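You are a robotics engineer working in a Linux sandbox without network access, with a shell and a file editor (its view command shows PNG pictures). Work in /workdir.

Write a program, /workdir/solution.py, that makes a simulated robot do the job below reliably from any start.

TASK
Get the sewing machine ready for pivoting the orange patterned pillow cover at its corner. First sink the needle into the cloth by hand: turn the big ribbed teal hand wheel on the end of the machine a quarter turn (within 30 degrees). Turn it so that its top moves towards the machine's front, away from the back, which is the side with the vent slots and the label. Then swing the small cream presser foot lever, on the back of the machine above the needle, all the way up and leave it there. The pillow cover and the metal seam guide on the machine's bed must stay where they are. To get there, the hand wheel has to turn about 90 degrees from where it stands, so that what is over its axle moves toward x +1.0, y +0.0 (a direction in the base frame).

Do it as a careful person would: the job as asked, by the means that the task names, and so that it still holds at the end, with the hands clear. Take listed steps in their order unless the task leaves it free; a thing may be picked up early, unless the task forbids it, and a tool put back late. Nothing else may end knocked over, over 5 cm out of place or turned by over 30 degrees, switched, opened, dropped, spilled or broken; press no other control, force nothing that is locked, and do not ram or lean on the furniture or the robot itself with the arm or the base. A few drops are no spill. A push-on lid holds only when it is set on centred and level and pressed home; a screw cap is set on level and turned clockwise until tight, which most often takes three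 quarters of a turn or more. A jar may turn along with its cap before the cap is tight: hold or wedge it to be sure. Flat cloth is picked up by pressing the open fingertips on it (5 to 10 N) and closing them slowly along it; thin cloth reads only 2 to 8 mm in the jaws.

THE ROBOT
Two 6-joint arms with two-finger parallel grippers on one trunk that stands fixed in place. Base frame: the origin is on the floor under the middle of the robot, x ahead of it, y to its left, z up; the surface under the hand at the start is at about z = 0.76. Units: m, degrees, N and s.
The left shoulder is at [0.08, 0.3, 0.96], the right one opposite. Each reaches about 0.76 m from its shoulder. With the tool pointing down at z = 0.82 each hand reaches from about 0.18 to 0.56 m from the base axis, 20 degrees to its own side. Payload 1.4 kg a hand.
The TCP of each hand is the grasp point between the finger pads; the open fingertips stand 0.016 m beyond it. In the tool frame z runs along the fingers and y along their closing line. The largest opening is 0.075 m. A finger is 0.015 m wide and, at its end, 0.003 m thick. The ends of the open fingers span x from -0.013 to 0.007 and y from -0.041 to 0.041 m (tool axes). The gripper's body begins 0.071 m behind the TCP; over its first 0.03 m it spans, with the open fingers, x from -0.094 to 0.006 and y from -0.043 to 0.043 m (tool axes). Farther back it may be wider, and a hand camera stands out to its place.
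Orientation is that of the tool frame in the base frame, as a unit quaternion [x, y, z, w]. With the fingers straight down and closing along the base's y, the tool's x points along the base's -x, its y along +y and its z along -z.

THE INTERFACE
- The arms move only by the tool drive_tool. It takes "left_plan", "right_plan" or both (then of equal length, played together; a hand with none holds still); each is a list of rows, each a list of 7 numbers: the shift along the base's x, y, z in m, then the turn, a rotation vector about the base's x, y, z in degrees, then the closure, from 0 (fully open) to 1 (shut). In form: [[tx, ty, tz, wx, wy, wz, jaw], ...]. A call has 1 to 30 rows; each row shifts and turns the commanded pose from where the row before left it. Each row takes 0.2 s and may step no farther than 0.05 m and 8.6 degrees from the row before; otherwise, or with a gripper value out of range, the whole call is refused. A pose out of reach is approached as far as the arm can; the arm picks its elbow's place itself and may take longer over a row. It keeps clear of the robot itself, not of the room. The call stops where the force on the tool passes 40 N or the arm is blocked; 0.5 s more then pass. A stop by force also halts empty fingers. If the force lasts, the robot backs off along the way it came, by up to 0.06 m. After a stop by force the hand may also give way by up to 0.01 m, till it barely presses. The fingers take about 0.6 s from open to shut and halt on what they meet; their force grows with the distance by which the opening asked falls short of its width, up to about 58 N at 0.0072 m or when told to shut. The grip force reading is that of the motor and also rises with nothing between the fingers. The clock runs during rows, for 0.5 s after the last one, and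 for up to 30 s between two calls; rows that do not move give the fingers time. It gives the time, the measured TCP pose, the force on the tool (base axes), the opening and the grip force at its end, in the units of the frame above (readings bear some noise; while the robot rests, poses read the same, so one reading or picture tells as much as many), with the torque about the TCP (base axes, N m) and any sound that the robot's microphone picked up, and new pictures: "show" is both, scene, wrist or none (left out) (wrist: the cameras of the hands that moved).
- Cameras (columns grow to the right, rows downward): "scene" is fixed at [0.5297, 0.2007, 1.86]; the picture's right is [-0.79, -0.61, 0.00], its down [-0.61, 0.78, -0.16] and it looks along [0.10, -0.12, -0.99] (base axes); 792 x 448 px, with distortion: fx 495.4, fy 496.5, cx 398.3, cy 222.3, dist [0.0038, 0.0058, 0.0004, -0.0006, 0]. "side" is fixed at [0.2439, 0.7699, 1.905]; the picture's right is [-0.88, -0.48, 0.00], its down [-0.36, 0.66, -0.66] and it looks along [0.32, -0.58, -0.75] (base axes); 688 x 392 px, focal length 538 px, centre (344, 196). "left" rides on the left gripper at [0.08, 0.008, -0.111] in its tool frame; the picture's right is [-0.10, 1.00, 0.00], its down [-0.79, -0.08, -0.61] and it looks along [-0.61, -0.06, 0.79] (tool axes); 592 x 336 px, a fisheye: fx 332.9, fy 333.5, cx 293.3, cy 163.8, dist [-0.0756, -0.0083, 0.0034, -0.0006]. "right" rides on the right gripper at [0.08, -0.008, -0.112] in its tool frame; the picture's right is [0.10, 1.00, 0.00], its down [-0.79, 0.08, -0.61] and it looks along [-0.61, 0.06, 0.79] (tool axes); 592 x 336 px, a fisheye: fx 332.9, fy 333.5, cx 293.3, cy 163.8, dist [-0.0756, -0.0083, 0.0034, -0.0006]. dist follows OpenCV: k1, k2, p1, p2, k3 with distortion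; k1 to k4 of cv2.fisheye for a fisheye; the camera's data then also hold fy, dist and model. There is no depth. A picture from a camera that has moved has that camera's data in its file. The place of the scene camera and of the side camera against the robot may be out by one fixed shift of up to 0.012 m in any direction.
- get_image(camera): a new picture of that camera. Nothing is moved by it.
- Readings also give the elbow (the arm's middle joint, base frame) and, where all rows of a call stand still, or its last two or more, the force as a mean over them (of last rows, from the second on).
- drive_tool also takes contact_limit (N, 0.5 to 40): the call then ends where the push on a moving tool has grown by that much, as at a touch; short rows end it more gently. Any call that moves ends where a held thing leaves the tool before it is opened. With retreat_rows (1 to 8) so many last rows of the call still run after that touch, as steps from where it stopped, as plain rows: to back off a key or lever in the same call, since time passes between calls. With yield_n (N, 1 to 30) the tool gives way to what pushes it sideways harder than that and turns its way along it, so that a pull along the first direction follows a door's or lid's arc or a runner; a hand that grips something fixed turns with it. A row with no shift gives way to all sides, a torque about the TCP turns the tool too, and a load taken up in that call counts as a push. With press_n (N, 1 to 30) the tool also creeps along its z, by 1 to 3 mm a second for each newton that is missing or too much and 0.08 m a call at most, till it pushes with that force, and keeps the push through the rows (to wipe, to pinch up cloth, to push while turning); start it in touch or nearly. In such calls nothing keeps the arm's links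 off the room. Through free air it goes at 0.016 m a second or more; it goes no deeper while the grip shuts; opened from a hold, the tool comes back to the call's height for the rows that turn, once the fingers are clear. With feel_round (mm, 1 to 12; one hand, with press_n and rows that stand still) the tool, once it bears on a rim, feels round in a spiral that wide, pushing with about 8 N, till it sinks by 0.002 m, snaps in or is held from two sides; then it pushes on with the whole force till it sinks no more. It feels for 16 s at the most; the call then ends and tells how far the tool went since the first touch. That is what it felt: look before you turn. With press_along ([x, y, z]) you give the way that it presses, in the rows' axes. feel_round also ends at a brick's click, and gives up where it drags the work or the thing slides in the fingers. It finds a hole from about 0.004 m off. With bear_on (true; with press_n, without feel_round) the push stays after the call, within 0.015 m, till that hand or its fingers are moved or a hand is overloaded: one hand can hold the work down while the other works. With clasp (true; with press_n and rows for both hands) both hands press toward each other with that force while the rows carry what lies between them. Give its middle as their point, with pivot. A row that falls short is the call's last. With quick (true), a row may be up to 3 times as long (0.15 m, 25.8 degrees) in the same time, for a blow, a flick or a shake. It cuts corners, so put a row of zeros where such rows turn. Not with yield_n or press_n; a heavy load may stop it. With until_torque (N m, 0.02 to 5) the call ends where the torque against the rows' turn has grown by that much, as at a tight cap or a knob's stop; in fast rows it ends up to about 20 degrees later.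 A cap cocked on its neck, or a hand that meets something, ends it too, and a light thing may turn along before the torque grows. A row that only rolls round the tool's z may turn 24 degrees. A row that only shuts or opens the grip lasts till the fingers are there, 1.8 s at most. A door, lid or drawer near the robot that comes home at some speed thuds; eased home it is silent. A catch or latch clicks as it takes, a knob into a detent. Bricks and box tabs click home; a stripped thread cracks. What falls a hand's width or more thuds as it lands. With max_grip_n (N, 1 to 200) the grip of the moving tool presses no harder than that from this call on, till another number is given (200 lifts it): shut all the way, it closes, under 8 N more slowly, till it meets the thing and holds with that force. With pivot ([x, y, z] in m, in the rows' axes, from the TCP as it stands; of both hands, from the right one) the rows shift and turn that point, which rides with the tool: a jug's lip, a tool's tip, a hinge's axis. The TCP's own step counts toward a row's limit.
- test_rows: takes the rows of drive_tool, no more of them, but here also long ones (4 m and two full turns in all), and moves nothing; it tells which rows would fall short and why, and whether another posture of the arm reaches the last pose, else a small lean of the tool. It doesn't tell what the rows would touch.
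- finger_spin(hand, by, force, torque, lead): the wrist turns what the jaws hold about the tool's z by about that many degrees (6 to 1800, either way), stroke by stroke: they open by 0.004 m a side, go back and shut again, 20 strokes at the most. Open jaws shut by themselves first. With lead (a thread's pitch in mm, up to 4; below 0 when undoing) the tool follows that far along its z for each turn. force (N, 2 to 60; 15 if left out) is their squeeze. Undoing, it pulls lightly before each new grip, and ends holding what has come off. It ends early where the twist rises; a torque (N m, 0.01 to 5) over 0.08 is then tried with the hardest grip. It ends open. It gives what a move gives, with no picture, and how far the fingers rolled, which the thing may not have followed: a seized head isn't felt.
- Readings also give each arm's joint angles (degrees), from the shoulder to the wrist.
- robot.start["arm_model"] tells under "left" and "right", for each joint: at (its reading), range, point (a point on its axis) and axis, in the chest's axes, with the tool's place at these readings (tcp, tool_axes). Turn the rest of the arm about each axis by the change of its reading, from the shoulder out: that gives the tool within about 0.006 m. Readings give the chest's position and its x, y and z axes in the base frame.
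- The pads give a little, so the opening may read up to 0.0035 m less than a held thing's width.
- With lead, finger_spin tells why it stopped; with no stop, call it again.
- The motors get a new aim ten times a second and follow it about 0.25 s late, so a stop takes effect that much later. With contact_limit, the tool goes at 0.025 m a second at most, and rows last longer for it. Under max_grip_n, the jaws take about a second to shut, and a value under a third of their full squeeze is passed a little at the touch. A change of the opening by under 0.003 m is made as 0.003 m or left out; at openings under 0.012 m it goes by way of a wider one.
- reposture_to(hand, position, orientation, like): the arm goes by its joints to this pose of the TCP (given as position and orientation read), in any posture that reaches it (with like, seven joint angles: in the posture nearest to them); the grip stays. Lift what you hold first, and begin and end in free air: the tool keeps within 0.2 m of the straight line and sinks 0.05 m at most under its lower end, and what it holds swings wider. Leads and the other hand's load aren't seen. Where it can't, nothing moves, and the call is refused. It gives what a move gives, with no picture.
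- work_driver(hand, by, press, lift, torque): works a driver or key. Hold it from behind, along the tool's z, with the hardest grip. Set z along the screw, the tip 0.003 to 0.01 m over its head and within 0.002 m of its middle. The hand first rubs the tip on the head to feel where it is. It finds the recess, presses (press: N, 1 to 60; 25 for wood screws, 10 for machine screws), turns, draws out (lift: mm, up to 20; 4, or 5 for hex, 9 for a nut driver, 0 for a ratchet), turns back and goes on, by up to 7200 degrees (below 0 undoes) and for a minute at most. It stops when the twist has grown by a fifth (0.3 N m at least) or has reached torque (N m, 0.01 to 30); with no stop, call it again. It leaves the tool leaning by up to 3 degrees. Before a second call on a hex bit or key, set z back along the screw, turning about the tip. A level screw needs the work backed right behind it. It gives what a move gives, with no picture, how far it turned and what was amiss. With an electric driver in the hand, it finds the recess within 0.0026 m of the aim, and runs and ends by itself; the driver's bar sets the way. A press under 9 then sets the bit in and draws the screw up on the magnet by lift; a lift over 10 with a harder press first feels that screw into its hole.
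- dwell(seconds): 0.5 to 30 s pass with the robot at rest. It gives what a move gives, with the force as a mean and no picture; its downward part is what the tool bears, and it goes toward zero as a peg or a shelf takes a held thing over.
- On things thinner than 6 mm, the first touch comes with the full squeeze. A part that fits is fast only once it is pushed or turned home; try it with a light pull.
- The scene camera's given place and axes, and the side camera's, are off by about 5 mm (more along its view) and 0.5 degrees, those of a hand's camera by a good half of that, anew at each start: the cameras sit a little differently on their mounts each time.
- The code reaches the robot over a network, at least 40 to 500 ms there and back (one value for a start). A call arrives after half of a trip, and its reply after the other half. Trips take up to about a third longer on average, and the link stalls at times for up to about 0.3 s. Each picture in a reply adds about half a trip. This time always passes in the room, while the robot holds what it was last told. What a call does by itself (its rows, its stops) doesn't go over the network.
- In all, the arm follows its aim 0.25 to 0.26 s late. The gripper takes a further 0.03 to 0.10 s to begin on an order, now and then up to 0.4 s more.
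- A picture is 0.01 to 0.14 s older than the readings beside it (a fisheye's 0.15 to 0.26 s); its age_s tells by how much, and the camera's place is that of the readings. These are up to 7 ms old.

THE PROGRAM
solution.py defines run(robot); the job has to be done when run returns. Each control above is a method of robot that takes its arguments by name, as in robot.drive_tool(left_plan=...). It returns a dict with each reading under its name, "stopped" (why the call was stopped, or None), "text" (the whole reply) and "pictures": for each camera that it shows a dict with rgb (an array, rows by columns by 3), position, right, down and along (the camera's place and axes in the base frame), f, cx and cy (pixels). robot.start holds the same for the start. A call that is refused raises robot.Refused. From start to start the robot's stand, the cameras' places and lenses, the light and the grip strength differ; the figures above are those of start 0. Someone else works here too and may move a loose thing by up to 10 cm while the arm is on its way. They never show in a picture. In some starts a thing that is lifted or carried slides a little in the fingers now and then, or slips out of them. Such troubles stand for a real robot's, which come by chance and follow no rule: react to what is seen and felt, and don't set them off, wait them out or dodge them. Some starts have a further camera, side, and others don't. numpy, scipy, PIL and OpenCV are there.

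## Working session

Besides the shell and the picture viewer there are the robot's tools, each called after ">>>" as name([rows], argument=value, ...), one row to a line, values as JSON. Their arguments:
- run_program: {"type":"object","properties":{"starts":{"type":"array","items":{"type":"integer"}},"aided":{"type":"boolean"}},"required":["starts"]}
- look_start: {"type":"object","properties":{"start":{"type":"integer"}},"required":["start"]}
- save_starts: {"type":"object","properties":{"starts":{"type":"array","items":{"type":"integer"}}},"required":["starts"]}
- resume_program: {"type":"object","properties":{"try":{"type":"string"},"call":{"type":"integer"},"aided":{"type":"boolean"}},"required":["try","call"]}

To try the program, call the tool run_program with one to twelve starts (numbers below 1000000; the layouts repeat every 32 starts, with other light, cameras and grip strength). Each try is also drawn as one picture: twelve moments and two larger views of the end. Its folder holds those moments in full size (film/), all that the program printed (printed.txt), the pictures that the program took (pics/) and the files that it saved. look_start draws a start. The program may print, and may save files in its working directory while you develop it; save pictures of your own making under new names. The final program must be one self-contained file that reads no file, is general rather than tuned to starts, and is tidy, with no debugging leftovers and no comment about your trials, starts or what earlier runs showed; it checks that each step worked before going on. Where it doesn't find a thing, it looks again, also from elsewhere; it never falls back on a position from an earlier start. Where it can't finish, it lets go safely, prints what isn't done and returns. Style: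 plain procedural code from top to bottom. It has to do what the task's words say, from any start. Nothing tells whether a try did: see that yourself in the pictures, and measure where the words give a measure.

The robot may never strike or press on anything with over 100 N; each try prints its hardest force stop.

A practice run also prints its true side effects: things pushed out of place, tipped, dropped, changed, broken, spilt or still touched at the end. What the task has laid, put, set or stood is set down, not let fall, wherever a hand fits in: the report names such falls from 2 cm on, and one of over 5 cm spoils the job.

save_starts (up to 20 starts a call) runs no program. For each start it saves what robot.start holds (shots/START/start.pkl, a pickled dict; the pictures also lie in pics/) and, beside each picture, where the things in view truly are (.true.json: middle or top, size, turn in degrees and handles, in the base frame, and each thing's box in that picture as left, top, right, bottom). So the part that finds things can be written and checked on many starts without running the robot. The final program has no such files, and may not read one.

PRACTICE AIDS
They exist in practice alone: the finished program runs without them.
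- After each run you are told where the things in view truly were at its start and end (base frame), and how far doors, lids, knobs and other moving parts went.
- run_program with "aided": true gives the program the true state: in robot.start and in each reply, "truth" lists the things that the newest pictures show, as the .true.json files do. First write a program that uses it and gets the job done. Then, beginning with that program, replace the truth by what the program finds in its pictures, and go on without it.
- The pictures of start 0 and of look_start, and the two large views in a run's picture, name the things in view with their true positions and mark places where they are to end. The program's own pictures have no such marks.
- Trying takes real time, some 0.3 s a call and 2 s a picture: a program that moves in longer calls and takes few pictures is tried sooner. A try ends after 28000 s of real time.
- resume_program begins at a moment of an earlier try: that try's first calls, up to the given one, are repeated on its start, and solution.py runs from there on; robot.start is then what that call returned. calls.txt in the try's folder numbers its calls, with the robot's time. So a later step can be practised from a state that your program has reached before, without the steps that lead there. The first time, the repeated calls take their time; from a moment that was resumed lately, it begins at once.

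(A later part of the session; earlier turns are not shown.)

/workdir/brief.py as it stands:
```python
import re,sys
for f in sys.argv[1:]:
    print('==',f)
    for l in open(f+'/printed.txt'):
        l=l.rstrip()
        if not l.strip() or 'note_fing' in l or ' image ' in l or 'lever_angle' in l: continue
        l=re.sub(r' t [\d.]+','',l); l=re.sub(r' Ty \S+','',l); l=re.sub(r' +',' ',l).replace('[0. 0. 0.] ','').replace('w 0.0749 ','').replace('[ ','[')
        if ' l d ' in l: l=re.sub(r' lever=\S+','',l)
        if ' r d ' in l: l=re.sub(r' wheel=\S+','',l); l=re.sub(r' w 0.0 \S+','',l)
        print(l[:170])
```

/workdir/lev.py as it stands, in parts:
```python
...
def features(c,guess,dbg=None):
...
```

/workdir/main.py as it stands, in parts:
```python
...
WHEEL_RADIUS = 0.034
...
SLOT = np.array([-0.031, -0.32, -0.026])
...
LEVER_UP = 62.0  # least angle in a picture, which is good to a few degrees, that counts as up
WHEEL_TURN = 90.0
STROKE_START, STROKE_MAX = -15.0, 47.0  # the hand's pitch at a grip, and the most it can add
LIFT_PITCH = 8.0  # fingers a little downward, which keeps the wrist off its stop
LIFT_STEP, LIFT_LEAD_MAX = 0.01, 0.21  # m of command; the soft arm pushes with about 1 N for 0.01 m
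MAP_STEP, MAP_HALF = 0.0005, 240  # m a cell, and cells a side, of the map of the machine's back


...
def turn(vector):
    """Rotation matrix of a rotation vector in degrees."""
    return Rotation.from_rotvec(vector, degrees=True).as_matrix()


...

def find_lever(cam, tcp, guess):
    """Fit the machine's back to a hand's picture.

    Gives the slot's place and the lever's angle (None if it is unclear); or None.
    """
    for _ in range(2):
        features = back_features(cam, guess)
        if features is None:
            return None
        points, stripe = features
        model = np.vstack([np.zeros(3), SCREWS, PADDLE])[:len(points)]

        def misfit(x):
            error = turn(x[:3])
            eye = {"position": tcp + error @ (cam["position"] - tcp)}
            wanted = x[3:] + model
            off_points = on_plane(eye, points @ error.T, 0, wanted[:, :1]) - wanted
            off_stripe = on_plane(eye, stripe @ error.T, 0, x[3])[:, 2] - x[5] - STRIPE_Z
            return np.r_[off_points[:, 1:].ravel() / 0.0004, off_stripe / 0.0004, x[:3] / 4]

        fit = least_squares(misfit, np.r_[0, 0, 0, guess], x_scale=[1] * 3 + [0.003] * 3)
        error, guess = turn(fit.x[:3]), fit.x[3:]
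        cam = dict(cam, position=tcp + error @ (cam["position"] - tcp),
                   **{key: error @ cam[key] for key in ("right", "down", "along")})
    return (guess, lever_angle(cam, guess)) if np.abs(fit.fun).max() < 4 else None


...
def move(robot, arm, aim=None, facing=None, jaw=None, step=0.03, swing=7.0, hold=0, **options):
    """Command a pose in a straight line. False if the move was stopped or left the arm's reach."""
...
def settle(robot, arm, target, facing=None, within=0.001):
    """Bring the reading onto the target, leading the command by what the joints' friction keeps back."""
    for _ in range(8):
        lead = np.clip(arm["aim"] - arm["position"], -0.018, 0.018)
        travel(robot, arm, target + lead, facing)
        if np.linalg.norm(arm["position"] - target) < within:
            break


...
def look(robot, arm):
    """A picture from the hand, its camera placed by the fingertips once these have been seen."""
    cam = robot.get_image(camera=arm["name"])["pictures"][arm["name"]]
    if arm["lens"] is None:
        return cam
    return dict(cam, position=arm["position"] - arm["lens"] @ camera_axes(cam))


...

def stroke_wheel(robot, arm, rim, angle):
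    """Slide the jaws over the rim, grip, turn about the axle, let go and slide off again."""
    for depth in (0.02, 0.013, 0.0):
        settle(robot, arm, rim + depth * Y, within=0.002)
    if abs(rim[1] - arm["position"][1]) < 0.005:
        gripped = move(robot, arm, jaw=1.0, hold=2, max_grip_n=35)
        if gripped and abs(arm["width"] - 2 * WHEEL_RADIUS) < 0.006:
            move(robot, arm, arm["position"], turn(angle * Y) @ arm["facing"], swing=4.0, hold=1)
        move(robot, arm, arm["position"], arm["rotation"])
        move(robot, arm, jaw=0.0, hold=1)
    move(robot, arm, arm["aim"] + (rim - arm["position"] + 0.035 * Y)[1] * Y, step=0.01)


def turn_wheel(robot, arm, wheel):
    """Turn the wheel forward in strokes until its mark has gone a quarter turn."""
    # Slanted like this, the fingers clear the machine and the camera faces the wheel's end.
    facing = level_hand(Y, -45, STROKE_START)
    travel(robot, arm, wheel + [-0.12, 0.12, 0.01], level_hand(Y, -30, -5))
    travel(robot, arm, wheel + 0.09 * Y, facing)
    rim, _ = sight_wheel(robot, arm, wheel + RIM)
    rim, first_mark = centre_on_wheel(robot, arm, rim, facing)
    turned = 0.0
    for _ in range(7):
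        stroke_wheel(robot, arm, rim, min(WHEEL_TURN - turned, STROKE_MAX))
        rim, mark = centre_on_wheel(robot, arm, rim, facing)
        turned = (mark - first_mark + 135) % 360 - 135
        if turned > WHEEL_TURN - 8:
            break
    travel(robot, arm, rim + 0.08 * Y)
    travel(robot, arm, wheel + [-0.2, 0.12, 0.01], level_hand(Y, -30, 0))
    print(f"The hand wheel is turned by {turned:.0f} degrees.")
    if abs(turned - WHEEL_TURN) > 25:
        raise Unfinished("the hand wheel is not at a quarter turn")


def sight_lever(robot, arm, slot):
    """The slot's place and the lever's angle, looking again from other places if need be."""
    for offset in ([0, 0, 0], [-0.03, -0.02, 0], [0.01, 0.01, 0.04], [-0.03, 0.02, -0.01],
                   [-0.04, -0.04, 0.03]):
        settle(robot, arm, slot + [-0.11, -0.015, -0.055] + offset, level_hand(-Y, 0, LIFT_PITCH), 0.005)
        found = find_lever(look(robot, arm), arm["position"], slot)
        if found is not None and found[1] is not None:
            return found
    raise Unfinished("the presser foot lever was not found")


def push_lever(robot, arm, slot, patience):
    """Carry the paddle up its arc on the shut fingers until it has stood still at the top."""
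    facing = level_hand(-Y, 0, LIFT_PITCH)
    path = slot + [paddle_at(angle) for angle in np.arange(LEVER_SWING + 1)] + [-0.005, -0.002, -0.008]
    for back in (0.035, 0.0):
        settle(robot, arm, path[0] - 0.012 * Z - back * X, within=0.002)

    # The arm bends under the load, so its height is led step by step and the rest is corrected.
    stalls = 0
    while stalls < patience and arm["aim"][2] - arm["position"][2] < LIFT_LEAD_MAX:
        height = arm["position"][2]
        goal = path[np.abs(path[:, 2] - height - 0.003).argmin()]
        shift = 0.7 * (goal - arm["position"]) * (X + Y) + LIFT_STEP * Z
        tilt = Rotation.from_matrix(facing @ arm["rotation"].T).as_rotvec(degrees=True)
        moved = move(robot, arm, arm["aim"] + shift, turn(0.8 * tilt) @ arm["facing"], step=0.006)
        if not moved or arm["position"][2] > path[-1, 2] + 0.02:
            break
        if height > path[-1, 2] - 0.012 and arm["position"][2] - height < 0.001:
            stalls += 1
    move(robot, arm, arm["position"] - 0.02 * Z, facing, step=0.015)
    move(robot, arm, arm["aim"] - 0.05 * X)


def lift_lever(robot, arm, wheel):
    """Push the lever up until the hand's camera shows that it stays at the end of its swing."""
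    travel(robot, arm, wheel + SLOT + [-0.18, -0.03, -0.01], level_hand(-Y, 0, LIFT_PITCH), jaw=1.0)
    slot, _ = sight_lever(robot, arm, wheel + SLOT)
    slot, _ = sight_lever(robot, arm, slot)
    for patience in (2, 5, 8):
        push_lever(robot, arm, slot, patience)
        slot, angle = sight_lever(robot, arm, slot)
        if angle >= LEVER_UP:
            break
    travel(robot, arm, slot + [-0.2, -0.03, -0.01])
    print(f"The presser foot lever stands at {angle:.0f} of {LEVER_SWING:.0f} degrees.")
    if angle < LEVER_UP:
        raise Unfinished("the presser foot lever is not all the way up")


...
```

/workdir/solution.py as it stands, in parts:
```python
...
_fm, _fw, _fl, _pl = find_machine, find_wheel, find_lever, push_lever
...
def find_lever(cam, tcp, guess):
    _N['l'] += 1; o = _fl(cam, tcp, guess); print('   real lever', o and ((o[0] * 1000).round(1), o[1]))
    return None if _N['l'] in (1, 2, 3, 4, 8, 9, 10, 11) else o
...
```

```bash
cd /workdir && python3 margins.py runs/007_start* runs/008_start* 2>&1 | cut -c1-330; ls; ls runs/008_start4
```

```text
== runs/007_start1 ['The hand wheel is turned by 88 degrees.', 'The presser foot lever stands at 68 of 70 degrees.']
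 tips [[0.6, 0.14], [0.6, 0.46], [0.46, 0.53], [0.46, 0.53]]
 machine [[696.0, 156.0, 1006.0], [696.0, 156.0, 1006.0]]
 wheel [(686, 172, 1008, 0), (686, 170, 1011, 0), (686, 170, 1011, 0), (686, 169, 1010, 49), (686, 169, 1010, 88)]
 lever [(666, -159, 976, -4), (666, -155, 975, -3), (667, -162, 978, 68)]
 grips [(0.0696, 33.8), (0.0696, 35.2)] maxF {'left': 9.8, 'right': 10.5}
 lead before snap 53, max 58; z before snap -10, top [14.4 15.  14.7]
== runs/007_start2 ['The hand wheel is turned by 89 degrees.', 'The presser foot lever stands at 68 of 70 degrees.']
 tips [[0.64, 0.23], [0.64, 0.25], [0.64, 0.5], [0.48, 0.56], [0.52, 0.56]]
 machine [[738.0, 168.0, 1006.0], [738.0, 165.0, 1006.0]]
 wheel [(751, 170, 1005, 2), (750, 167, 1005, 1), (750, 166, 1005, 53), (750, 165, 1005, 90)]
 lever [(710, -161, 978, -3), (712, -159, 978, -3), (712, -163, 981, 68)]
 grips [(0.0694, 33.4), (0.0699, 34.2)] maxF {'left': 11.0, 'right': 12.6}
 lead before snap 56, max 70; z before snap -11, top [15.7 15.  14.8]
== runs/007_start3 ['The hand wheel is turned by 86 degrees.', 'The presser foot lever stands at 66 of 70 degrees.']
 tips [[0.61, 0.04], [0.61, 0.53], [0.49, 0.54], [0.56, 0.56]]
 machine [[744.0, 210.0, 1006.0], [744.0, 210.0, 1006.0]]
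 wheel [(728, 217, 1014, 358), (729, 221, 1017, 358), (729, 221, 1017, 358), (729, 221, 1018, 45), (729, 220, 1018, 45), (729, 221, 1017, 84)]
 lever [(721, -108, 969, -4), (717, -108, 972, -4), (718, -110, 972, 66)]
 grips [(0.0698, 30.1), (0.0696, 30.3)] maxF {'left': 12.7, 'right': 12.2}
 lead before snap 61, max 61; z before snap -17, top [11.6 12.3 12.7]
== runs/008_start4 ['The hand wheel is turned by 92 degrees.', 'The presser foot lever stands at 68 of 70 degrees.']
 tips [[0.59, 0.2], [0.59, 0.52], [0.51, 0.52], [0.51, 0.52]]
 machine [[690.0, 153.0, 1006.0], [690.0, 153.0, 1006.0]]
 wheel [(723, 174, 984, 6), (724, 168, 987, 3), (723, 168, 987, 3), (724, 167, 989, 3), (723, 167, 987, 56), (724, 167, 987, 95)]
 lever [(677, -154, 972, -1), (673, -154, 974, -2), (675, -157, 973, 68)]
 grips [(0.0699, 35.4), (0.0701, 34.7)] maxF {'left': 16.9, 'right': 11.1}
 lead before snap 61, max 62; z before snap -16, top [11.2 12.  12.3]
== runs/008_start5 ['The hand wheel is turned by 89 degrees.', 'The presser foot lever stands at 70 of 70 degrees.']
 tips [[0.63, 0.2], [0.63, 0.26], [0.63, 0.53], [0.47, 0.53], [0.53, 0.53]]
 machine [[759.0, 159.0, 1006.0], [759.0, 159.0, 1006.0]]
 wheel [(736, 173, 1015, 2), (736, 171, 1013, 3), (736, 169, 1013, 3), (736, 169, 1013, 54), (736, 170, 1013, 92)]
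 lever [(700, -162, 991, -2), (703, -157, 989, -1), (707, -160, 988, 70)]
 grips [(0.07, 33.0), (0.0703, 33.2)] maxF {'left': 12.0, 'right': 13.4}
 lead before snap 64, max 75; z before snap -1, top [17.2 17.7 17.7]
== runs/008_start6 ['The hand wheel is turned by 85 degrees.', 'The presser foot lever stands at 70 of 70 degrees.']
 tips [[0.59, 0.0], [0.59, 0.57], [0.46, 0.58], [0.52, 0.58]]
 machine [[741.0, 201.0, 1006.0], [741.0, 201.0, 1006.0]]
 wheel [(725, 220, 1010, 357), (726, 221, 1017, 357), (726, 221, 1017, 357), (726, 220, 1016, 357), (726, 220, 1016, 357), (726, 220, 1016, 42), (726, 221, 1017, 81), (726, 222, 1017, 82)]
 lever [(691, -108, 1001, -2), (694, -104, 999, -1), (696, -107, 1000, 70)]
 grips [(0.0703, 34.3), (0.07, 33.6)] maxF {'left': 11.8, 'right': 12.9}
 lead before snap 51, max 65; z before snap -8, top [17.2 16.9 17.6]
== runs/008_start7 ['The hand wheel is turned by 89 degrees.', 'The presser foot lever stands at 67 of 70 degrees.']
 tips [[0.63, 0.13], [0.63, 0.51], [0.48, 0.54], [0.48, 0.54]]
 machine [[690.0, 168.0, 1006.0], [690.0, 168.0, 1006.0]]
 wheel [(696, 174, 1000, 4), (698, 174, 1000, 4), (698, 172, 1000, 53), (698, 172, 1001, 93)]
 lever [(676, -157, 968, -1), (673, -160, 970, -2), (675, -161, 970, 67)]
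 grips [(0.0694, 33.8), (0.0698, 35.1)] maxF {'left': 9.2, 'right': 11.0}
 lead before snap 64, max 64; z before snap -18, top [10.6 11.4 11.9]
== runs/008_start8 ['The hand wheel is turned by 87 degrees.', 'The presser foot lever stands at 69 of 70 degrees.']
 tips [[0.63, 0.05], [0.63, 0.28], [0.63, 0.5], [0.48, 0.51], [0.56, 0.53]]
 machine [[735.0, 162.0, 1006.0], [735.0, 162.0, 1006.0]]
 wheel [(736, 175, 1008, 0), (736, 173, 1010, 0), (736, 171, 1012, 0), (736, 172, 1010, 47), (736, 173, 1011, 47), (736, 171, 1011, 87)]
 lever [(697, -159, 996, -2), (703, -154, 996, -1), (705, -159, 995, 69)]
 grips [(0.0698, 32.8), (0.0694, 31.3)] maxF {'left': 11.5, 'right': 15.0}
 lead before snap 73, max 78; z before snap -8, top [16.5 16.9 16.9]
== runs/008_start9 ['The hand wheel is turned by 91 degrees.', 'The presser foot lever stands at 67 of 70 degrees.']
 tips [[0.58, 0.2], [0.58, 0.54], [0.52, 0.58], [0.55, 0.58]]
 machine [[738.0, 213.0, 1006.0], [738.0, 213.0, 1006.0]]
 wheel [(745, 219, 1003, 1), (745, 221, 1005, 0), (744, 221, 1005, 0), (744, 218, 1005, 50), (744, 218, 1004, 91)]
 lever [(713, -106, 976, 0), (712, -108, 977, -1), (713, -111, 980, 67)]
 grips [(0.0697, 35.2), (0.0701, 36.0)] maxF {'left': 15.0, 'right': 9.6}
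 lead before snap 66, max 69; z before snap -12, top [15.8 16.1 15.9]
ba.py
brief.py
common.txt
expA.txt
faults.txt
kin.py
lev.py
main.py
main_v1.py
margins.py
obs.pkl
per.py
pics
runs
s1.py
sheet.py
shots
solution.py
start0
summ.py
t1.py
t10.py
t11.py
t12.py
t13.py
t14.py
t15.py
t16.py
t17.py
t18.py
t2.py
t3.py
t4.py
t5.py
t6.py
t7.py
t8.py
t9.py
vis.py
wrap.txt
calls.txt
film
film.png
log.pkl
pics
printed.txt
solution.py
```

```bash
cd /workdir && cp main.py main_v2.py && python3 - <<'EOF'
s = open('main.py').read()
def rep(a, b):
    global s
    assert s.count(a) == 1, (s.count(a), a)
    s = s.replace(a, b)

rep('''LIFT_STEP, LIFT_LEAD_MAX = 0.01, 0.21  # m of command; the soft arm pushes with about 1 N for 0.01 m
''', '''LIFT_STEP, LIFT_LEAD_MAX = 0.01, 0.21  # m of command; the soft arm pushes with about 1 N for 0.01 m
FREE_LEAD_MAX = np.array([0.012, 0.008, 0.022])  # m by which the command may lead a hand in free air
''')
rep('''        lead = np.clip(arm["aim"] - arm["position"], -0.018, 0.018)
''', '''        lead = np.clip(arm["aim"] - arm["position"], -FREE_LEAD_MAX, FREE_LEAD_MAX)
''')

rep('''def find_lever(cam, tcp, guess):
    """Fit the machine's back to a hand's picture.
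''', '''def find_lever(cam, tcp, guess, lowered):
    """Fit the machine's back to a hand's picture, with the paddle too if the lever is lowered.
''')
rep('''        points, stripe = features
        model''', '''        points, stripe = features[0][:4 if lowered else 3], features[1]
        model''')

rep('''def stroke_wheel(robot, arm, rim, angle):
    """Slide the jaws over the rim, grip, turn about the axle, let go and slide off again."""
    for depth in (0.02, 0.013, 0.0):
        settle(robot, arm, rim + depth * Y, within=0.002)
    if abs(rim[1] - arm["position"][1]) < 0.005:
        gripped = move(robot, arm, jaw=1.0, hold=2, max_grip_n=35)
        if gripped and abs(arm["width"] - 2 * WHEEL_RADIUS) < 0.006:
            move(robot, arm, arm["position"], turn(angle * Y) @ arm["facing"], swing=4.0, hold=1)
        move(robot, arm, arm["position"], arm["rotation"])
        move(robot, arm, jaw=0.0, hold=1)
    move(robot, arm, arm["aim"] + (rim - arm["position"] + 0.035 * Y)[1] * Y, step=0.01)
''', '''def slide_over_rim(robot, arm, rim):
    """Slide the open jaws along the axle onto the wheel. False if a finger catches on its edge."""
    for depth in (0.02, 0.012, 0.006, 0.0):
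        settle(robot, arm, rim + depth * Y, within=0.002)
        if abs(rim[1] + depth - arm["position"][1]) > 0.004:
            return False
    return True


def stroke_wheel(robot, arm, rim, angle):
    """Grip the rim, turn it about the axle, let go and slide off. False if it was not gripped."""
    gripped = False
    if slide_over_rim(robot, arm, rim):
        shut = move(robot, arm, jaw=1.0, hold=2, max_grip_n=35)
        gripped = shut and abs(arm["width"] - 2 * WHEEL_RADIUS) < 0.006
        if gripped:
            move(robot, arm, arm["position"], turn(angle * Y) @ arm["facing"], swing=4.0, hold=1)
        move(robot, arm, arm["position"], arm["rotation"])
        move(robot, arm, jaw=0.0, hold=1)
    move(robot, arm, arm["aim"] + (rim - arm["position"] + 0.035 * Y)[1] * Y, step=0.01)
    return gripped
''')
rep('''    turned = 0.0
    for _ in range(7):
        stroke_wheel(robot, arm, rim, min(WHEEL_TURN - turned, STROKE_MAX))
''', '''    turned, nudges = 0.0, [0.0, 0.002, -0.002]  # the open jaws are barely wider than the wheel
    for _ in range(9):
        if not stroke_wheel(robot, arm, rim + nudges[0] * Z, min(WHEEL_TURN - turned, STROKE_MAX)):
            nudges = nudges[1:] + nudges[:1]
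''')

rep('''def sight_lever(robot, arm, slot):
    """The slot's place and the lever's angle, looking again from other places if need be."""
''', '''def sight_lever(robot, arm, slot, lowered):
    """The slot's place and, unless it is lowered, the lever's angle; from other places if need be."""
''')
rep('''        found = find_lever(look(robot, arm), arm["position"], slot)
        if found is not None and found[1] is not None:
''', '''        found = find_lever(look(robot, arm), arm["position"], slot, lowered)
        if found is not None and (lowered or found[1] is not None):
''')
rep('''        shift = 0.7 * (goal - arm["position"]) * (X + Y) + LIFT_STEP * Z
''', '''        shift = (0.0 if stalls else 0.7) * (goal - arm["position"]) * (X + Y) + LIFT_STEP * Z
''')
rep('''    slot, _ = sight_lever(robot, arm, wheel + SLOT)
    slot, _ = sight_lever(robot, arm, slot)
    for patience in (2, 5, 8):
        push_lever(robot, arm, slot, patience)
        slot, angle = sight_lever(robot, arm, slot)
        if angle >= LEVER_UP:
            break
''', '''    slot, _ = sight_lever(robot, arm, wheel + SLOT, lowered=True)
    angle = 0.0
    for patience in (2, 4, 7):
        if angle < 2:
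            slot, _ = sight_lever(robot, arm, slot, lowered=True)
        push_lever(robot, arm, slot, patience)
        _, angle = sight_lever(robot, arm, slot, lowered=False)
        if angle >= LEVER_UP:
            break
''')
open('main.py', 'w').write(s)

f = open('faults.txt').read()
f = f.replace('def find_lever(cam, tcp, guess):', 'def find_lever(cam, tcp, guess, lowered):').replace('_fl(cam, tcp, guess)', '_fl(cam, tcp, guess, lowered)')
open('faults.txt', 'w').write(f)
EOF
cat main.py wrap.txt > solution.py && python3 -c "import solution" && diff main_v2.py main.py | wc -l
```

```text
82
```

>>> run_program(starts=[1,4,6,8], aided=true)

```text
start 1: the program ran to its end; ended at 134 s after 90 calls; force stops 0; side effects: none; picture: runs/011_start1/film.png
truly, at the start (base frame, m): hand wheel middle [0.692, 0.16, 1.006], turned to 0.0 degrees (shut 0.0, open 360.0); presser foot lever middle [0.631, -0.16, 0.957], turned to -0.0 degrees (shut 0.0, open 70.0); pillow front panel middle [0.605, -0.239, 0.792], its own corners [[0.705, -0.363, 0.761], [0.717, -0.138, 0.843], [0.54, -0.092, 0.767], [0.606, -0.254, 0.766]], 71% lying open; magnetic seam guide middle [0.692, -0.126, 0.846], turned 90.0 degrees; practice square middle [0.45, 0.34, 0.76], its own corners [[0.515, 0.275, 0.76], [0.515, 0.405, 0.76], [0.385, 0.405, 0.76], [0.385, 0.275, 0.76]], 100% lying open; thread spool middle [0.254, 0.31, 0.802], turned 90.0 degrees; thread spool middle [0.254, 0.258, 0.802], turned 90.0 degrees; sewing machine cord middle [0.519, -0.256, 0.772]; thread spool middle [0.254, 0.362, 0.802], turned 90.0 degrees; thread spool middle [0.254, 0.206, 0.802], turned 90.0 degrees; thread spool middle [0.254, 0.414, 0.802], turned 90.0 degrees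; thread rack middle [0.23, 0.31, 0.788], turned 90.0 degrees; thread spool middle [0.206, 0.31, 0.802], turned 90.0 degrees; thread spool middle [0.206, 0.258, 0.802], turned 90.0 degrees; thread spool middle [0.206, 0.362, 0.802], turned 90.0 degrees; thread spool middle [0.206, 0.206, 0.802], turned 90.0 degrees
truly, at the end (base frame, m): hand wheel middle [0.692, 0.16, 1.006], turned to 88.3 degrees (shut 0.0, open 360.0); presser foot lever middle [0.627, -0.16, 0.995], turned to 68.9 degrees (shut 0.0, open 70.0); pillow front panel middle [0.604, -0.239, 0.792], its own corners [[0.705, -0.363, 0.761], [0.717, -0.138, 0.843], [0.54, -0.092, 0.767], [0.606, -0.254, 0.766]], 71% lying open; magnetic seam guide middle [0.692, -0.126, 0.846], turned 90.0 degrees; sewing machine cord middle [0.519, -0.256, 0.772]; pillow back panel middle [0.606, -0.239, 0.792], its own corners [[0.707, -0.363, 0.76], [0.717, -0.138, 0.841], [0.541, -0.092, 0.767], [0.609, -0.254, 0.767]], 71% lying open; presser foot middle [0.689, -0.149, 0.875], slid to 0.0059 (shut -0.002, open 0.006); carrying handle middle [0.665, -0.065, 1.06], turned to -0.0 degrees (shut 0.0, open 90.0); needle bar middle [0.699, -0.148, 0.877], slid to -0.0179 (shut -0.018, open 0.013); practice square middle [0.45, 0.34, 0.76], its own corners [[0.515, 0.275, 0.76], [0.515, 0.405, 0.76], [0.385, 0.405, 0.76], [0.385, 0.275, 0.76]], 100% lying open; winder spindle middle [0.708, 0.096, 1.062], turned to -0.0 degrees (shut 0.0, open 360.0); power switch middle [0.709, 0.15, 0.865], turned to 12.0 degrees (shut -12.0, open 12.0); bobbin middle [0.665, 0.278, 0.769], turned -150.0 degrees; empty bobbin middle [0.665, 0.308, 0.769], turned -110.0 degrees; sewing machine middle [0.718, -0.039, 0.931], turned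 90.0 degrees; bobbin middle [0.665, 0.338, 0.769], turned -70.0 degrees
truly, parts that move: hand wheel turns from 0 (shut) to 360 (open) degrees: 0 at the start, 0 to 88.5 on the way, 88.3 at the end; presser foot lever turns from 0 (shut) to 70 (open) degrees: -0 at the start, -0 to 70 on the way, 68.9 at the end; winder spindle turns from 0 (shut) to 360 (open) degrees: -0 at the start, -0 to -0 on the way, -0 at the end; power switch turns from -12 (shut) to 12 (open) degrees: 12 at the start, 12 to 12 on the way, 12 at the end; stitch pattern dial turns from -60 (shut) to 60 (open) degrees: -60 at the start, -60 to -60 on the way, -60 at the end; stitch length dial turns from -90 (shut) to 90 (open) degrees: -30 at the start, -30 to -30 on the way, -30 at the end; carrying handle turns from 0 (shut) to 90 (open) degrees: -0 at the start, -0 to -0 on the way, -0 at the end; presser foot slides from -2 (shut) to 6 (open) mm: -0.9 at the start, -0.9 to 6 on the way, 5.9 at the end

start 4: the program ran to its end; ended at 110 s after 82 calls; force stops 0; side effects: none; picture: runs/011_start4/film.png
truly, at the start (base frame, m): hand wheel middle [0.692, 0.16, 1.006], turned to 0.0 degrees (shut 0.0, open 360.0); presser foot lever middle [0.631, -0.16, 0.957], turned to -0.0 degrees (shut 0.0, open 70.0); pillow front panel middle [0.605, -0.239, 0.792], its own corners [[0.705, -0.363, 0.761], [0.717, -0.138, 0.843], [0.54, -0.092, 0.767], [0.606, -0.254, 0.766]], 71% lying open; magnetic seam guide middle [0.692, -0.126, 0.846], turned 90.0 degrees; practice square middle [0.45, 0.34, 0.76], its own corners [[0.515, 0.275, 0.76], [0.515, 0.405, 0.76], [0.385, 0.405, 0.76], [0.385, 0.275, 0.76]], 100% lying open; sewing machine cord middle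 [0.519, -0.256, 0.772]; thread spool middle [0.254, 0.31, 0.802], turned 90.0 degrees; thread spool middle [0.254, 0.258, 0.802], turned 90.0 degrees; thread spool middle [0.254, 0.362, 0.802], turned 90.0 degrees; thread spool middle [0.254, 0.206, 0.802], turned 90.0 degrees; thread spool middle [0.254, 0.414, 0.802], turned 90.0 degrees; thread rack middle [0.23, 0.31, 0.788], turned 90.0 degrees; thread spool middle [0.206, 0.31, 0.802], turned 90.0 degrees; thread spool middle [0.206, 0.258, 0.802], turned 90.0 degrees; thread spool middle [0.206, 0.362, 0.802], turned 90.0 degrees; thread spool middle [0.206, 0.206, 0.802], turned 90.0 degrees
truly, at the end (base frame, m): hand wheel middle [0.692, 0.16, 1.006], turned to 92.4 degrees (shut 0.0, open 360.0); presser foot lever middle [0.627, -0.16, 0.995], turned to 68.9 degrees (shut 0.0, open 70.0); pillow front panel middle [0.604, -0.239, 0.792], its own corners [[0.705, -0.363, 0.761], [0.717, -0.138, 0.843], [0.54, -0.092, 0.767], [0.606, -0.254, 0.766]], 71% lying open; magnetic seam guide middle [0.692, -0.126, 0.846], turned 90.0 degrees; sewing machine cord middle [0.519, -0.256, 0.772]; pillow back panel middle [0.606, -0.239, 0.792], its own corners [[0.707, -0.363, 0.76], [0.718, -0.138, 0.841], [0.541, -0.092, 0.767], [0.609, -0.254, 0.767]], 71% lying open; presser foot middle [0.689, -0.149, 0.875], slid to 0.0059 (shut -0.002, open 0.006); carrying handle middle [0.665, -0.065, 1.06], turned to -0.0 degrees (shut 0.0, open 90.0); needle bar middle [0.699, -0.148, 0.877], slid to -0.0181 (shut -0.018, open 0.013); practice square middle [0.45, 0.34, 0.76], its own corners [[0.515, 0.275, 0.76], [0.515, 0.405, 0.76], [0.385, 0.405, 0.76], [0.385, 0.275, 0.76]], 100% lying open; thread tension dial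 middle [0.749, -0.195, 1.008], turned to -0.0 degrees (shut -80.0, open 80.0); winder spindle middle [0.708, 0.096, 1.062], turned to 0.0 degrees (shut 0.0, open 360.0); sewing machine middle [0.718, -0.039, 0.931], turned 90.0 degrees; thread spool middle [0.254, 0.258, 0.802], turned 90.0 degrees; thread spool middle [0.254, 0.31, 0.802], turned 90.0 degrees; power switch middle [0.709, 0.15, 0.865], turned to 12.0 degrees (shut -12.0, open 12.0)
truly, parts that move: hand wheel turns from 0 (shut) to 360 (open) degrees: 0 at the start, 0 to 92.4 on the way, 92.4 at the end; presser foot lever turns from 0 (shut) to 70 (open) degrees: -0 at the start, -0 to 70 on the way, 68.9 at the end; winder spindle turns from 0 (shut) to 360 (open) degrees: -0 at the start, -0 to -0 on the way, 0 at the end; power switch turns from -12 (shut) to 12 (open) degrees: 12 at the start, 12 to 12 on the way, 12 at the end; stitch pattern dial turns from -60 (shut) to 60 (open) degrees: -60 at the start, -60 to -60 on the way, -60 at the end; stitch length dial turns from -90 (shut) to 90 (open) degrees: -30 at the start, -30 to -30 on the way, -30 at the end; carrying handle turns from 0 (shut) to 90 (open) degrees: -0 at the start, -0 to -0 on the way, -0 at the end; presser foot slides from -2 (shut) to 6 (open) mm: -0.9 at the start, -0.9 to 6 on the way, 5.9 at the end

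start 6: the program ran to its end; ended at 131 s after 104 calls; force stops 0; side effects: none; picture: runs/011_start6/film.png
truly, at the start (base frame, m): hand wheel middle [0.742, 0.21, 1.006], turned to 0.0 degrees (shut 0.0, open 360.0); presser foot lever middle [0.681, -0.11, 0.957], turned to -0.0 degrees (shut 0.0, open 70.0); pillow front panel middle [0.655, -0.189, 0.792], its own corners [[0.755, -0.313, 0.761], [0.767, -0.088, 0.843], [0.59, -0.042, 0.767], [0.656, -0.204, 0.766]], 71% lying open; magnetic seam guide middle [0.742, -0.076, 0.846], turned 90.0 degrees; thread spool middle [0.304, 0.308, 0.802], turned 90.0 degrees; thread spool middle [0.304, 0.256, 0.802], turned 90.0 degrees; thread spool middle [0.304, 0.36, 0.802], turned 90.0 degrees; thread spool middle [0.256, 0.308, 0.802], turned 90.0 degrees; thread spool middle [0.304, 0.412, 0.802], turned 90.0 degrees; thread spool middle [0.256, 0.256, 0.802], turned 90.0 degrees; thread spool middle [0.256, 0.36, 0.802], turned 90.0 degrees; thread rack middle [0.28, 0.36, 0.788], turned 90.0 degrees; practice square middle [0.5, 0.39, 0.76], its own corners [[0.565, 0.325, 0.76], [0.565, 0.455, 0.76], [0.435, 0.455, 0.76], [0.435, 0.325, 0.76]], 100% lying open; thread spool middle [0.256, 0.412, 0.802], turned 90.0 degrees; thread spool middle [0.304, 0.464, 0.802], turned 90.0 degrees; sewing machine cord middle [0.569, -0.206, 0.772]
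truly, at the end (base frame, m): hand wheel middle [0.742, 0.21, 1.006], turned to 88.5 degrees (shut 0.0, open 360.0); presser foot lever middle [0.677, -0.11, 0.995], turned to 68.9 degrees (shut 0.0, open 70.0); pillow front panel middle [0.654, -0.189, 0.792], its own corners [[0.755, -0.313, 0.761], [0.767, -0.088, 0.843], [0.59, -0.042, 0.767], [0.656, -0.204, 0.766]], 71% lying open; magnetic seam guide middle [0.742, -0.076, 0.846], turned 90.0 degrees; sewing machine cord middle [0.569, -0.206, 0.772]; presser foot middle [0.739, -0.099, 0.875], slid to 0.0059 (shut -0.002, open 0.006); needle bar middle [0.749, -0.098, 0.877], slid to -0.0179 (shut -0.018, open 0.013); carrying handle middle [0.715, -0.015, 1.06], turned to -0.0 degrees (shut 0.0, open 90.0); practice square middle [0.5, 0.39, 0.76], its own corners [[0.565, 0.325, 0.76], [0.565, 0.455, 0.76], [0.435, 0.455, 0.76], [0.435, 0.325, 0.76]], 100% lying open; winder spindle middle [0.758, 0.146, 1.062], turned to 0.0 degrees (shut 0.0, open 360.0); power switch middle [0.759, 0.2, 0.865], turned to 12.0 degrees (shut -12.0, open 12.0); bobbin middle [0.715, 0.328, 0.769], turned -150.0 degrees; empty bobbin middle [0.715, 0.358, 0.769], turned -110.0 degrees; thread tension dial middle [0.799, -0.145, 1.008], turned to -0.0 degrees (shut -80.0, open 80.0); bobbin middle [0.715, 0.388, 0.769], turned -70.0 degrees; sewing machine middle [0.768, 0.011, 0.931], turned 90.0 degrees
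truly, parts that move: hand wheel turns from 0 (shut) to 360 (open) degrees: 0 at the start, 0 to 88.5 on the way, 88.5 at the end; presser foot lever turns from 0 (shut) to 70 (open) degrees: -0 at the start, -0 to 70 on the way, 68.9 at the end; winder spindle turns from 0 (shut) to 360 (open) degrees: -0 at the start, -0 to -0 on the way, 0 at the end; power switch turns from -12 (shut) to 12 (open) degrees: 12 at the start, 12 to 12 on the way, 12 at the end; stitch pattern dial turns from -60 (shut) to 60 (open) degrees: -60 at the start, -60 to -60 on the way, -60 at the end; stitch length dial turns from -90 (shut) to 90 (open) degrees: -30 at the start, -30 to -30 on the way, -30 at the end; carrying handle turns from 0 (shut) to 90 (open) degrees: -0 at the start, -0 to -0 on the way, -0 at the end; presser foot slides from -2 (shut) to 6 (open) mm: -0.9 at the start, -0.9 to 6 on the way, 5.9 at the end

start 8: the program ran to its end; ended at 121 s after 88 calls; force stops 0; side effects: none; picture: runs/011_start8/film.png
truly, at the start (base frame, m): hand wheel middle [0.742, 0.16, 1.006], turned to 0.0 degrees (shut 0.0, open 360.0); presser foot lever middle [0.681, -0.16, 0.957], turned to -0.0 degrees (shut 0.0, open 70.0); pillow front panel middle [0.655, -0.239, 0.792], its own corners [[0.755, -0.363, 0.761], [0.767, -0.138, 0.843], [0.59, -0.092, 0.767], [0.656, -0.254, 0.766]], 71% lying open; magnetic seam guide middle [0.742, -0.126, 0.846], turned 90.0 degrees; thread spool middle [0.304, 0.31, 0.802], turned 90.0 degrees; thread spool middle [0.304, 0.258, 0.802], turned 90.0 degrees; thread spool middle [0.304, 0.362, 0.802], turned 90.0 degrees; thread spool middle [0.304, 0.206, 0.802], turned 90.0 degrees; thread spool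 middle [0.256, 0.31, 0.802], turned 90.0 degrees; practice square middle [0.5, 0.34, 0.76], its own corners [[0.565, 0.275, 0.76], [0.565, 0.405, 0.76], [0.435, 0.405, 0.76], [0.435, 0.275, 0.76]], 100% lying open; thread rack middle [0.28, 0.31, 0.788], turned 90.0 degrees; thread spool middle [0.256, 0.258, 0.802], turned 90.0 degrees; thread spool middle [0.304, 0.414, 0.802], turned 90.0 degrees; thread spool middle [0.256, 0.362, 0.802], turned 90.0 degrees; thread spool middle [0.256, 0.206, 0.802], turned 90.0 degrees; thread spool middle [0.256, 0.414, 0.802], turned 90.0 degrees
truly, at the end (base frame, m): hand wheel middle [0.742, 0.16, 1.006], turned to 90.0 degrees (shut 0.0, open 360.0); presser foot lever middle [0.677, -0.16, 0.995], turned to 68.9 degrees (shut 0.0, open 70.0); pillow front panel middle [0.654, -0.239, 0.792], its own corners [[0.755, -0.363, 0.761], [0.767, -0.138, 0.843], [0.59, -0.092, 0.767], [0.656, -0.254, 0.766]], 71% lying open; magnetic seam guide middle [0.742, -0.126, 0.846], turned 90.0 degrees; sewing machine cord middle [0.569, -0.256, 0.772]; presser foot middle [0.739, -0.149, 0.875], slid to 0.0059 (shut -0.002, open 0.006); needle bar middle [0.749, -0.148, 0.877], slid to -0.018 (shut -0.018, open 0.013); carrying handle middle [0.715, -0.065, 1.06], turned to -0.0 degrees (shut 0.0, open 90.0); practice square middle [0.5, 0.34, 0.76], its own corners [[0.565, 0.275, 0.76], [0.565, 0.405, 0.76], [0.435, 0.405, 0.76], [0.435, 0.275, 0.76]], 100% lying open; thread tension dial middle [0.799, -0.195, 1.008], turned to -0.0 degrees (shut -80.0, open 80.0); winder spindle middle [0.758, 0.096, 1.062], turned to 0.0 degrees (shut 0.0, open 360.0); power switch middle [0.759, 0.15, 0.865], turned to 12.0 degrees (shut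 -12.0, open 12.0); bobbin middle [0.715, 0.278, 0.769], turned -150.0 degrees; empty bobbin middle [0.715, 0.308, 0.769], turned -110.0 degrees; sewing machine middle [0.768, -0.039, 0.931], turned 90.0 degrees; bobbin middle [0.715, 0.338, 0.769], turned -70.0 degrees
truly, parts that move: hand wheel turns from 0 (shut) to 360 (open) degrees: 0 at the start, -0.1 to 90 on the way, 90 at the end; presser foot lever turns from 0 (shut) to 70 (open) degrees: -0 at the start, -0 to 70 on the way, 68.9 at the end; winder spindle turns from 0 (shut) to 360 (open) degrees: -0 at the start, -0 to -0 on the way, 0 at the end; stitch pattern dial turns from -60 (shut) to 60 (open) degrees: -60 at the start, -60 to -60 on the way, -60 at the end; power switch turns from -12 (shut) to 12 (open) degrees: 12 at the start, 12 to 12 on the way, 12 at the end; stitch length dial turns from -90 (shut) to 90 (open) degrees: -30 at the start, -30 to -30 on the way, -30 at the end; carrying handle turns from 0 (shut) to 90 (open) degrees: -0 at the start, -0 to -0 on the way, -0 at the end; presser foot slides from -2 (shut) to 6 (open) mm: -0.9 at the start, -0.9 to 6 on the way, 5.9 at the end
```

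```bash
cd /workdir && python3 margins.py runs/011_start* 2>&1 | cut -c1-330; python3 brief.py runs/011_start6 | sed -n 1,75p
```

```text
== runs/011_start1 ['The hand wheel is turned by 88 degrees.', 'The presser foot lever stands at 69 of 70 degrees.']
 tips [[0.6, 0.14], [0.6, 0.18], [0.6, 0.43], [0.46, 0.53], [0.49, 0.55]]
 machine [[696.0, 156.0, 1006.0], [696.0, 156.0, 1006.0]]
 wheel [(686, 173, 1010, 0), (686, 169, 1012, 0), (686, 170, 1010, 0), (687, 170, 1011, 0), (687, 170, 1011, 45), (686, 169, 1011, 88)]
 lever [(667, -158, 975, -1), (665, -157, 977, -1), (669, -161, 975, 69)]
 grips [(0.0699, 34.3), (0.0699, 35.0)] maxF {'left': 9.6, 'right': 13.1}
 lead before snap 56, max 70; z before snap -0, top [14.4 15.  15.3]
== runs/011_start4 ['The hand wheel is turned by 92 degrees.', 'The presser foot lever stands at 67 of 70 degrees.']
 tips [[0.59, 0.2], [0.59, 0.48], [0.51, 0.52], [0.51, 0.52]]
 machine [[690.0, 153.0, 1006.0], [690.0, 153.0, 1006.0]]
 wheel [None, None, None, (724, 174, 982, 5), (723, 167, 986, 3), (723, 166, 986, 3), (723, 167, 985, 54), (722, 167, 986, 95)]
 lever [(674, -155, 972, -1), (672, -154, 973, -1), (674, -158, 974, 67)]
 grips [(0.0703, 36.0), (0.0699, 35.6)] maxF {'left': 19.9, 'right': 10.1}
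 lead before snap 66, max 79; z before snap -10, top [15.3 16.3 16.6]
== runs/011_start6 ['The hand wheel is turned by 86 degrees.', 'The presser foot lever stands at 68 of 70 degrees.']
 tips [[0.59, 0.0], [0.59, 0.01], [0.59, 0.52], [0.46, 0.58], [0.51, 0.58]]
 machine [[741.0, 201.0, 1006.0], [741.0, 201.0, 1006.0]]
 wheel [(725, 221, 1012, 357), (726, 221, 1018, 357), (727, 222, 1018, 357), (726, 222, 1017, 40), (726, 223, 1019, 83), (726, 223, 1017, 83)]
 lever [(695, -107, 1001, -2), (696, -103, 999, -1), (699, -107, 1000, 68)]
 grips [(0.07, 34.3), (0.07, 34.1)] maxF {'left': 14.7, 'right': 10.0}
 lead before snap 60, max 78; z before snap -3, top [19.1 19.2 19.4]
== runs/011_start8 ['The hand wheel is turned by 88 degrees.', 'The presser foot lever stands at 70 of 70 degrees.']
 tips [[0.63, 0.05], [0.63, 0.23], [0.63, 0.48], [0.48, 0.51], [0.56, 0.51]]
 machine [[735.0, 162.0, 1006.0], [735.0, 162.0, 1006.0]]
 wheel [(736, 175, 1009, 0), (736, 172, 1012, 0), (736, 171, 1012, 0), (736, 171, 1011, 44), (736, 172, 1011, 88)]
 lever [(705, -157, 994, -1), (705, -156, 993, -1), (707, -158, 993, 70)]
 grips [(0.0698, 31.0), (0.0698, 31.7)] maxF {'left': 16.0, 'right': 11.5}
 lead before snap 55, max 66; z before snap 0, top [17.9 18.8 19.1]
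== runs/011_start6
1 l d [0. -100. 70.] j 0.0 p [398.7 199.9 956.2] F [-5.5, 3.2, -2.7] 0.1 wheel=0.0
3 l d [0. -50. 0.] j 0.0 p [397.3 150. 959.1] F [-8.1, 3.3, -3.5] 0.1 wheel=0.0
 > find_machine [0.741 0.201 1.006]
6 l d [222.5 171. 60.2] [57. -94. -89.] j 0.0 p [619.5 318.5 1016.9] F [-1.0, -1.5, 1.9] 0.0 wheel=0.0
7 l d [120. -30. -10.] [3. -10. -15.] j 0.0 p [740.2 292.1 1014.3] F [-10.6, -2.1, 2.9] 0.1 wheel=0.0
 > find_wheel (array([724.6, 220.7, 1011.7]), 357.0)
9 l d [-15.6 -41.4 -2.6] j 0.0 p [728.4 250.1 987.6] F [6.9, 1.3, -3.6] 0.1 wheel=0.0
10 l d [-3.8 0.6 24.1] j 0.0 p [723.7 249.3 1025.9] F [3.1, 0.2, -2.4] 0.1 wheel=0.0
11 l d [0.9 1.4 -14.2] j 0.0 p [722.9 250.2 1025.2] F [-5.4, -0.4, 2.6] 0.1 wheel=0.0
12 l d [1.7 0.5 -13.5] j 0.0 p [724.8 249.5 1001.6] F [-6.4, -1.3, 2.3] 0.0 wheel=0.0
13 l d [-0.2 1.2 10.1] j 0.0 p [725.2 250.9 1002. ] F [0.9, 0.7, 0.0] 0.1 wheel=0.0
14 l d [-0.6 -0.2 9.7] j 0.0 p [724.8 250.8 1012.9] F [3.6, 1.0, -2.1] 0.0 wheel=0.0
15 l d [-0.2 -0.1 -1.2] j 0.0 p [724.4 250.5 1010.9] F [4.6, 0.5, -3.0] 0.1 wheel=0.0
 > find_wheel (array([726. , 220.9, 1018.2]), 357.0)
17 l d [1.6 0.4 7.3] j 0.0 p [724.7 250.6 1015. ] F [5.3, 1.2, -4.7] 0.1 wheel=0.0
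18 l d [1.3 0.3 3.2] j 0.0 p [725.1 251.5 1014.5] F [-0.2, 0.5, -3.0] 0.0 wheel=0.0
19 l d [0.9 -0.6 3.7] j 0.0 p [727. 251.1 1019.6] F [1.0, 0.1, -4.8] 0.1 wheel=0.0
20 l d [-1. -0.2 -1.4] j 0.0 p [727. 250.8 1019.5] F [2.9, 0.6, -1.9] 0.1 wheel=0.0
21 l d [-1. 0.1 -1.3] j 0.0 p [727.1 251.1 1019.5] F [4.6, -0.2, -2.4] 0.0 wheel=0.0
22 l d [-1.1 -0.2 -1.3] j 0.0 p [726.6 251.1 1019. ] F [6.8, 1.4, -2.0] 0.1 wheel=0.0
23 l d [-0.6 -0.2 -0.8] j 0.0 p [725.5 250.9 1017.2] F [6.4, 1.2, -0.2] 0.0 wheel=0.0
24 l d [0.5 -0. 1. ] j 0.0 p [725.5 250.6 1018.5] F [6.9, 0.4, -1.7] 0.2 wheel=0.0
 > find_wheel (array([726.6, 221.9, 1018.3]), 357.0)
26 l d [1.1 -8.7 -0.2] j 0.0 p [725.8 245. 1019.2] F [5.3, 1.5, -2.1] 0.0 wheel=0.0
27 l d [0.8 -3.1 -0.9] j 0.0 p [725.9 241. 1019.4] F [2.0, 0.7, -1.5] 0.0 wheel=0.0
28 l d [0.7 -7.1 -1.1] j 0.0 p [726.1 234.7 1018.9] F [-2.1, -0.1, -1.6] 0.0 wheel=0.0
29 l d [0.5 -6.8 -0.6] j 0.0 p [726.4 227.3 1019.2] F [-3.0, 0.1, -0.6] 0.1 wheel=0.0
30 l d [0.2 -5.4 -0.9] j 0.0 p [726.5 221.2 1019.9] F [-2.2, 0.5, -1.4] 0.0 wheel=0.0
31 l d j 1.0 p [727.2 221.7 1019.7] F [-0.9, 0.8, 0.3] w 0.07 34.3 wheel=0.1
32 l d [0.6 0.3 -5.2] [-0. 47. -0.] j 1.0 p [736.1 223.7 1022.1] F [-3.5, -1.5, 0.2] w 0.07 34.4 wheel=43.6
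33 l d [8.9 2. 2.4] [1. -2. 2.] j 1.0 p [736.4 221.7 1022.4] F [9.9, 1.1, 1.4] w 0.07 34.2 wheel=43.5
34 l d j 0.0 p [736.4 222. 1021.8] F [6.4, 0.2, 1.8] 0.1 wheel=43.5
35 l d [0. 34.9 0. ] j 0.0 p [736. 254.9 1030.4] F [-13.4, -1.3, -3.4] 0.1 wheel=43.5
36 l d [-9.4 -3. -12.1] [0. -45. -2.] j 0.0 p [726. 252.9 1012.5] F [-9.5, -1.2, 4.1] 0.0 wheel=43.5
37 l d [0.6 -1. 5.8] j 0.0 p [726.7 252.6 1018.2] F [-4.3, -0.8, 0.2] 0.0 wheel=43.5
 > find_wheel (array([726.2, 222.5, 1017.4]), 40.0)
39 l d [-0.5 -10.1 -0.8] j 0.0 p [726.8 245.6 1018.4] F [-0.4, 1.1, 0.6] 0.1 wheel=43.5
40 l d [-0.6 -3.1 -1. ] j 0.0 p [726.4 242.3 1016. ] F [3.0, 0.5, -0.6] 0.1 wheel=43.5
41 l d [-0.2 -7.8 1.4] j 0.0 p [726.3 233.5 1016.8] F [7.8, 0.4, -1.2] 0.1 wheel=43.5
42 l d [-0.1 -5. 0.6] j 0.0 p [726.4 230.1 1016.2] F [4.5, 0.6, -2.1] 0.1 wheel=43.5
43 l d [-0.2 -1.6 1.2] j 0.0 p [726.5 229. 1016.7] F [5.2, 1.2, -1.3] 0.0 wheel=43.5
44 l d [-0.3 -6.5 0.7] j 0.0 p [727.3 225. 1017.5] F [9.1, 0.9, -4.1] 0.1 wheel=43.6
45 l d [-1.1 -2.5 -0.1] j 0.0 p [726.6 222.8 1017.3] F [7.2, 1.3, -2.4] 0.1 wheel=43.6
46 l d j 1.0 p [726.2 222.4 1019.2] F [2.7, 1.4, -0.7] w 0.07 34.1 wheel=43.6
47 l d [1.6 4.5 1.7] [-0. 47. -0.] j 1.0 p [735.5 225.4 1022.1] F [-3.0, -1.8, -0.5] w 0.07 33.9 wheel=88.4
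48 l d [9.3 3. 2.9] [1. -2. 2.] j 1.0 p [736.3 224.8 1022. ] F [-4.8, 0.2, 0.1] w 0.07 33.7 wheel=88.4
49 l d j 0.0 p [736.3 225.1 1022. ] F [-3.2, -0.6, -2.5] 0.1 wheel=88.4
50 l d [0. 32.4 0. ] j 0.0 p [734.8 255.7 1029.8] F [-14.0, -2.5, -3.7] 0.0 wheel=88.4
51 l d [-8.6 -3.2 -12.4] [0. -45. -2.] j 0.0 p [726.2 251.8 1010. ] F [-1.9, 0.5, 0.5] 0.0 wheel=88.4
52 l d [0. 0.7 7.4] j 0.0 p [726.4 252.7 1010.8] F [1.1, 0.3, -2.5] 0.1 wheel=88.4
53 l d [-0.2 -0.2 6.6] j 0.0 p [726.6 252.7 1012.8] F [3.0, 0.1, -3.1] 0.1 wheel=88.4
54 l d [-0.4 -0.2 4.6] j 0.0 p [726.8 252.4 1016.9] F [7.2, 0.7, -5.7] 0.0 wheel=88.4
 > find_wheel (array([726.5, 222.7, 1018.8]), 83.0)
56 l d [-0.3 0.3 1.9] j 0.0 p [726.4 252.7 1021.4] F [3.5, 0.3, -2.1] 0.1 wheel=88.4
57 l d [0.1 -0. -2.6] j 0.0 p [726.4 252.9 1021. ] F [-0.3, 0.1, -1.2] 0.1 wheel=88.4
58 l d [0.1 -0.2 -2.2] j 0.0 p [726.4 252.8 1021. ] F [3.2, -0.2, -1.4] 0.1 wheel=88.4
59 l d [0.1 -0.1 -2.2] j 0.0 p [726.3 252.9 1020.9] F [0.7, -0.6, -0.3] 0.1 wheel=88.4
60 l d [0.2 -0.2 -2.1] j 0.0 p [726.3 252.6 1020.8] F [0.2, 0.5, 0.4] 0.1 wheel=88.4
61 l d [0.2 0.1 -2. ] j 0.0 p [726.1 252.6 1021.6] F [-1.1, -0.3, 0.9] 0.0 wheel=88.4
62 l d [0.4 0.1 -2.8] j 0.0 p [726. 252.6 1021.2] F [-4.9, -0.3, 2.5] 0.2 wheel=88.4
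63 l d [0.5 0.1 -2.4] j 0.0 p [726.5 252.8 1018.4] F [-5.1, -0.6, 2.9] 0.1 wheel=88.4
 > find_wheel (array([726.5, 223.1, 1016.9]), 83.0)
65 l d [-1.2 48.5 3.4] j 0.0 p [725.7 300.8 1021.3] F [-7.7, -1.5, 2.7] 0.0 wheel=88.4
66 l d [-185.5 17.9 -0.9] [-2. 15. 15.] j 0.0 p [541.6 317.9 1018.4] F [4.4, -0.5, -2.3] 0.0 wheel=88.4
The hand wheel is turned by 86 degrees.
67 r d [0. 100. 70.] j 0.0 p [397.4 -201.6 955.5] F [-4.9, -1.5, -2.0] 0.0 lever=-0.0
 > find_machine [0.741 0.201 1.006]
70 r d [130.6 50.9 14.3] [-63. -63. 72.] j 1.0 p [530.1 -147.1 975. ] F [-0.4, 0.5, 4.2] lever=-0.0
71 r d [69.9 13.1 -50. ] j 1.0 p [597.1 -136. 925.6] F [-6.0, -2.8, 3.5] lever=-0.0
 > find_lever (array([694.8, -107.2, 1001.3]), np.float64(-2.0))
73 r d [-12.3 13.8 20.7] j 1.0 p [589. -121.1 934.7] F [3.2, 2.4, -4.1] lever=-0.0
74 r d [-4.2 -1.1 11.6] j 1.0 p [585.4 -123.1 950. ] F [4.4, 2.5, -2.3] lever=-0.0
 > find_lever (array([696.3, -103. , 999.5]), np.float64(-1.0))
76 r d [32.9 18.1 -0.5] j 1.0 p [616.9 -105.1 958.1] F [-4.9, -3.0, 2.5] lever=-0.0
```

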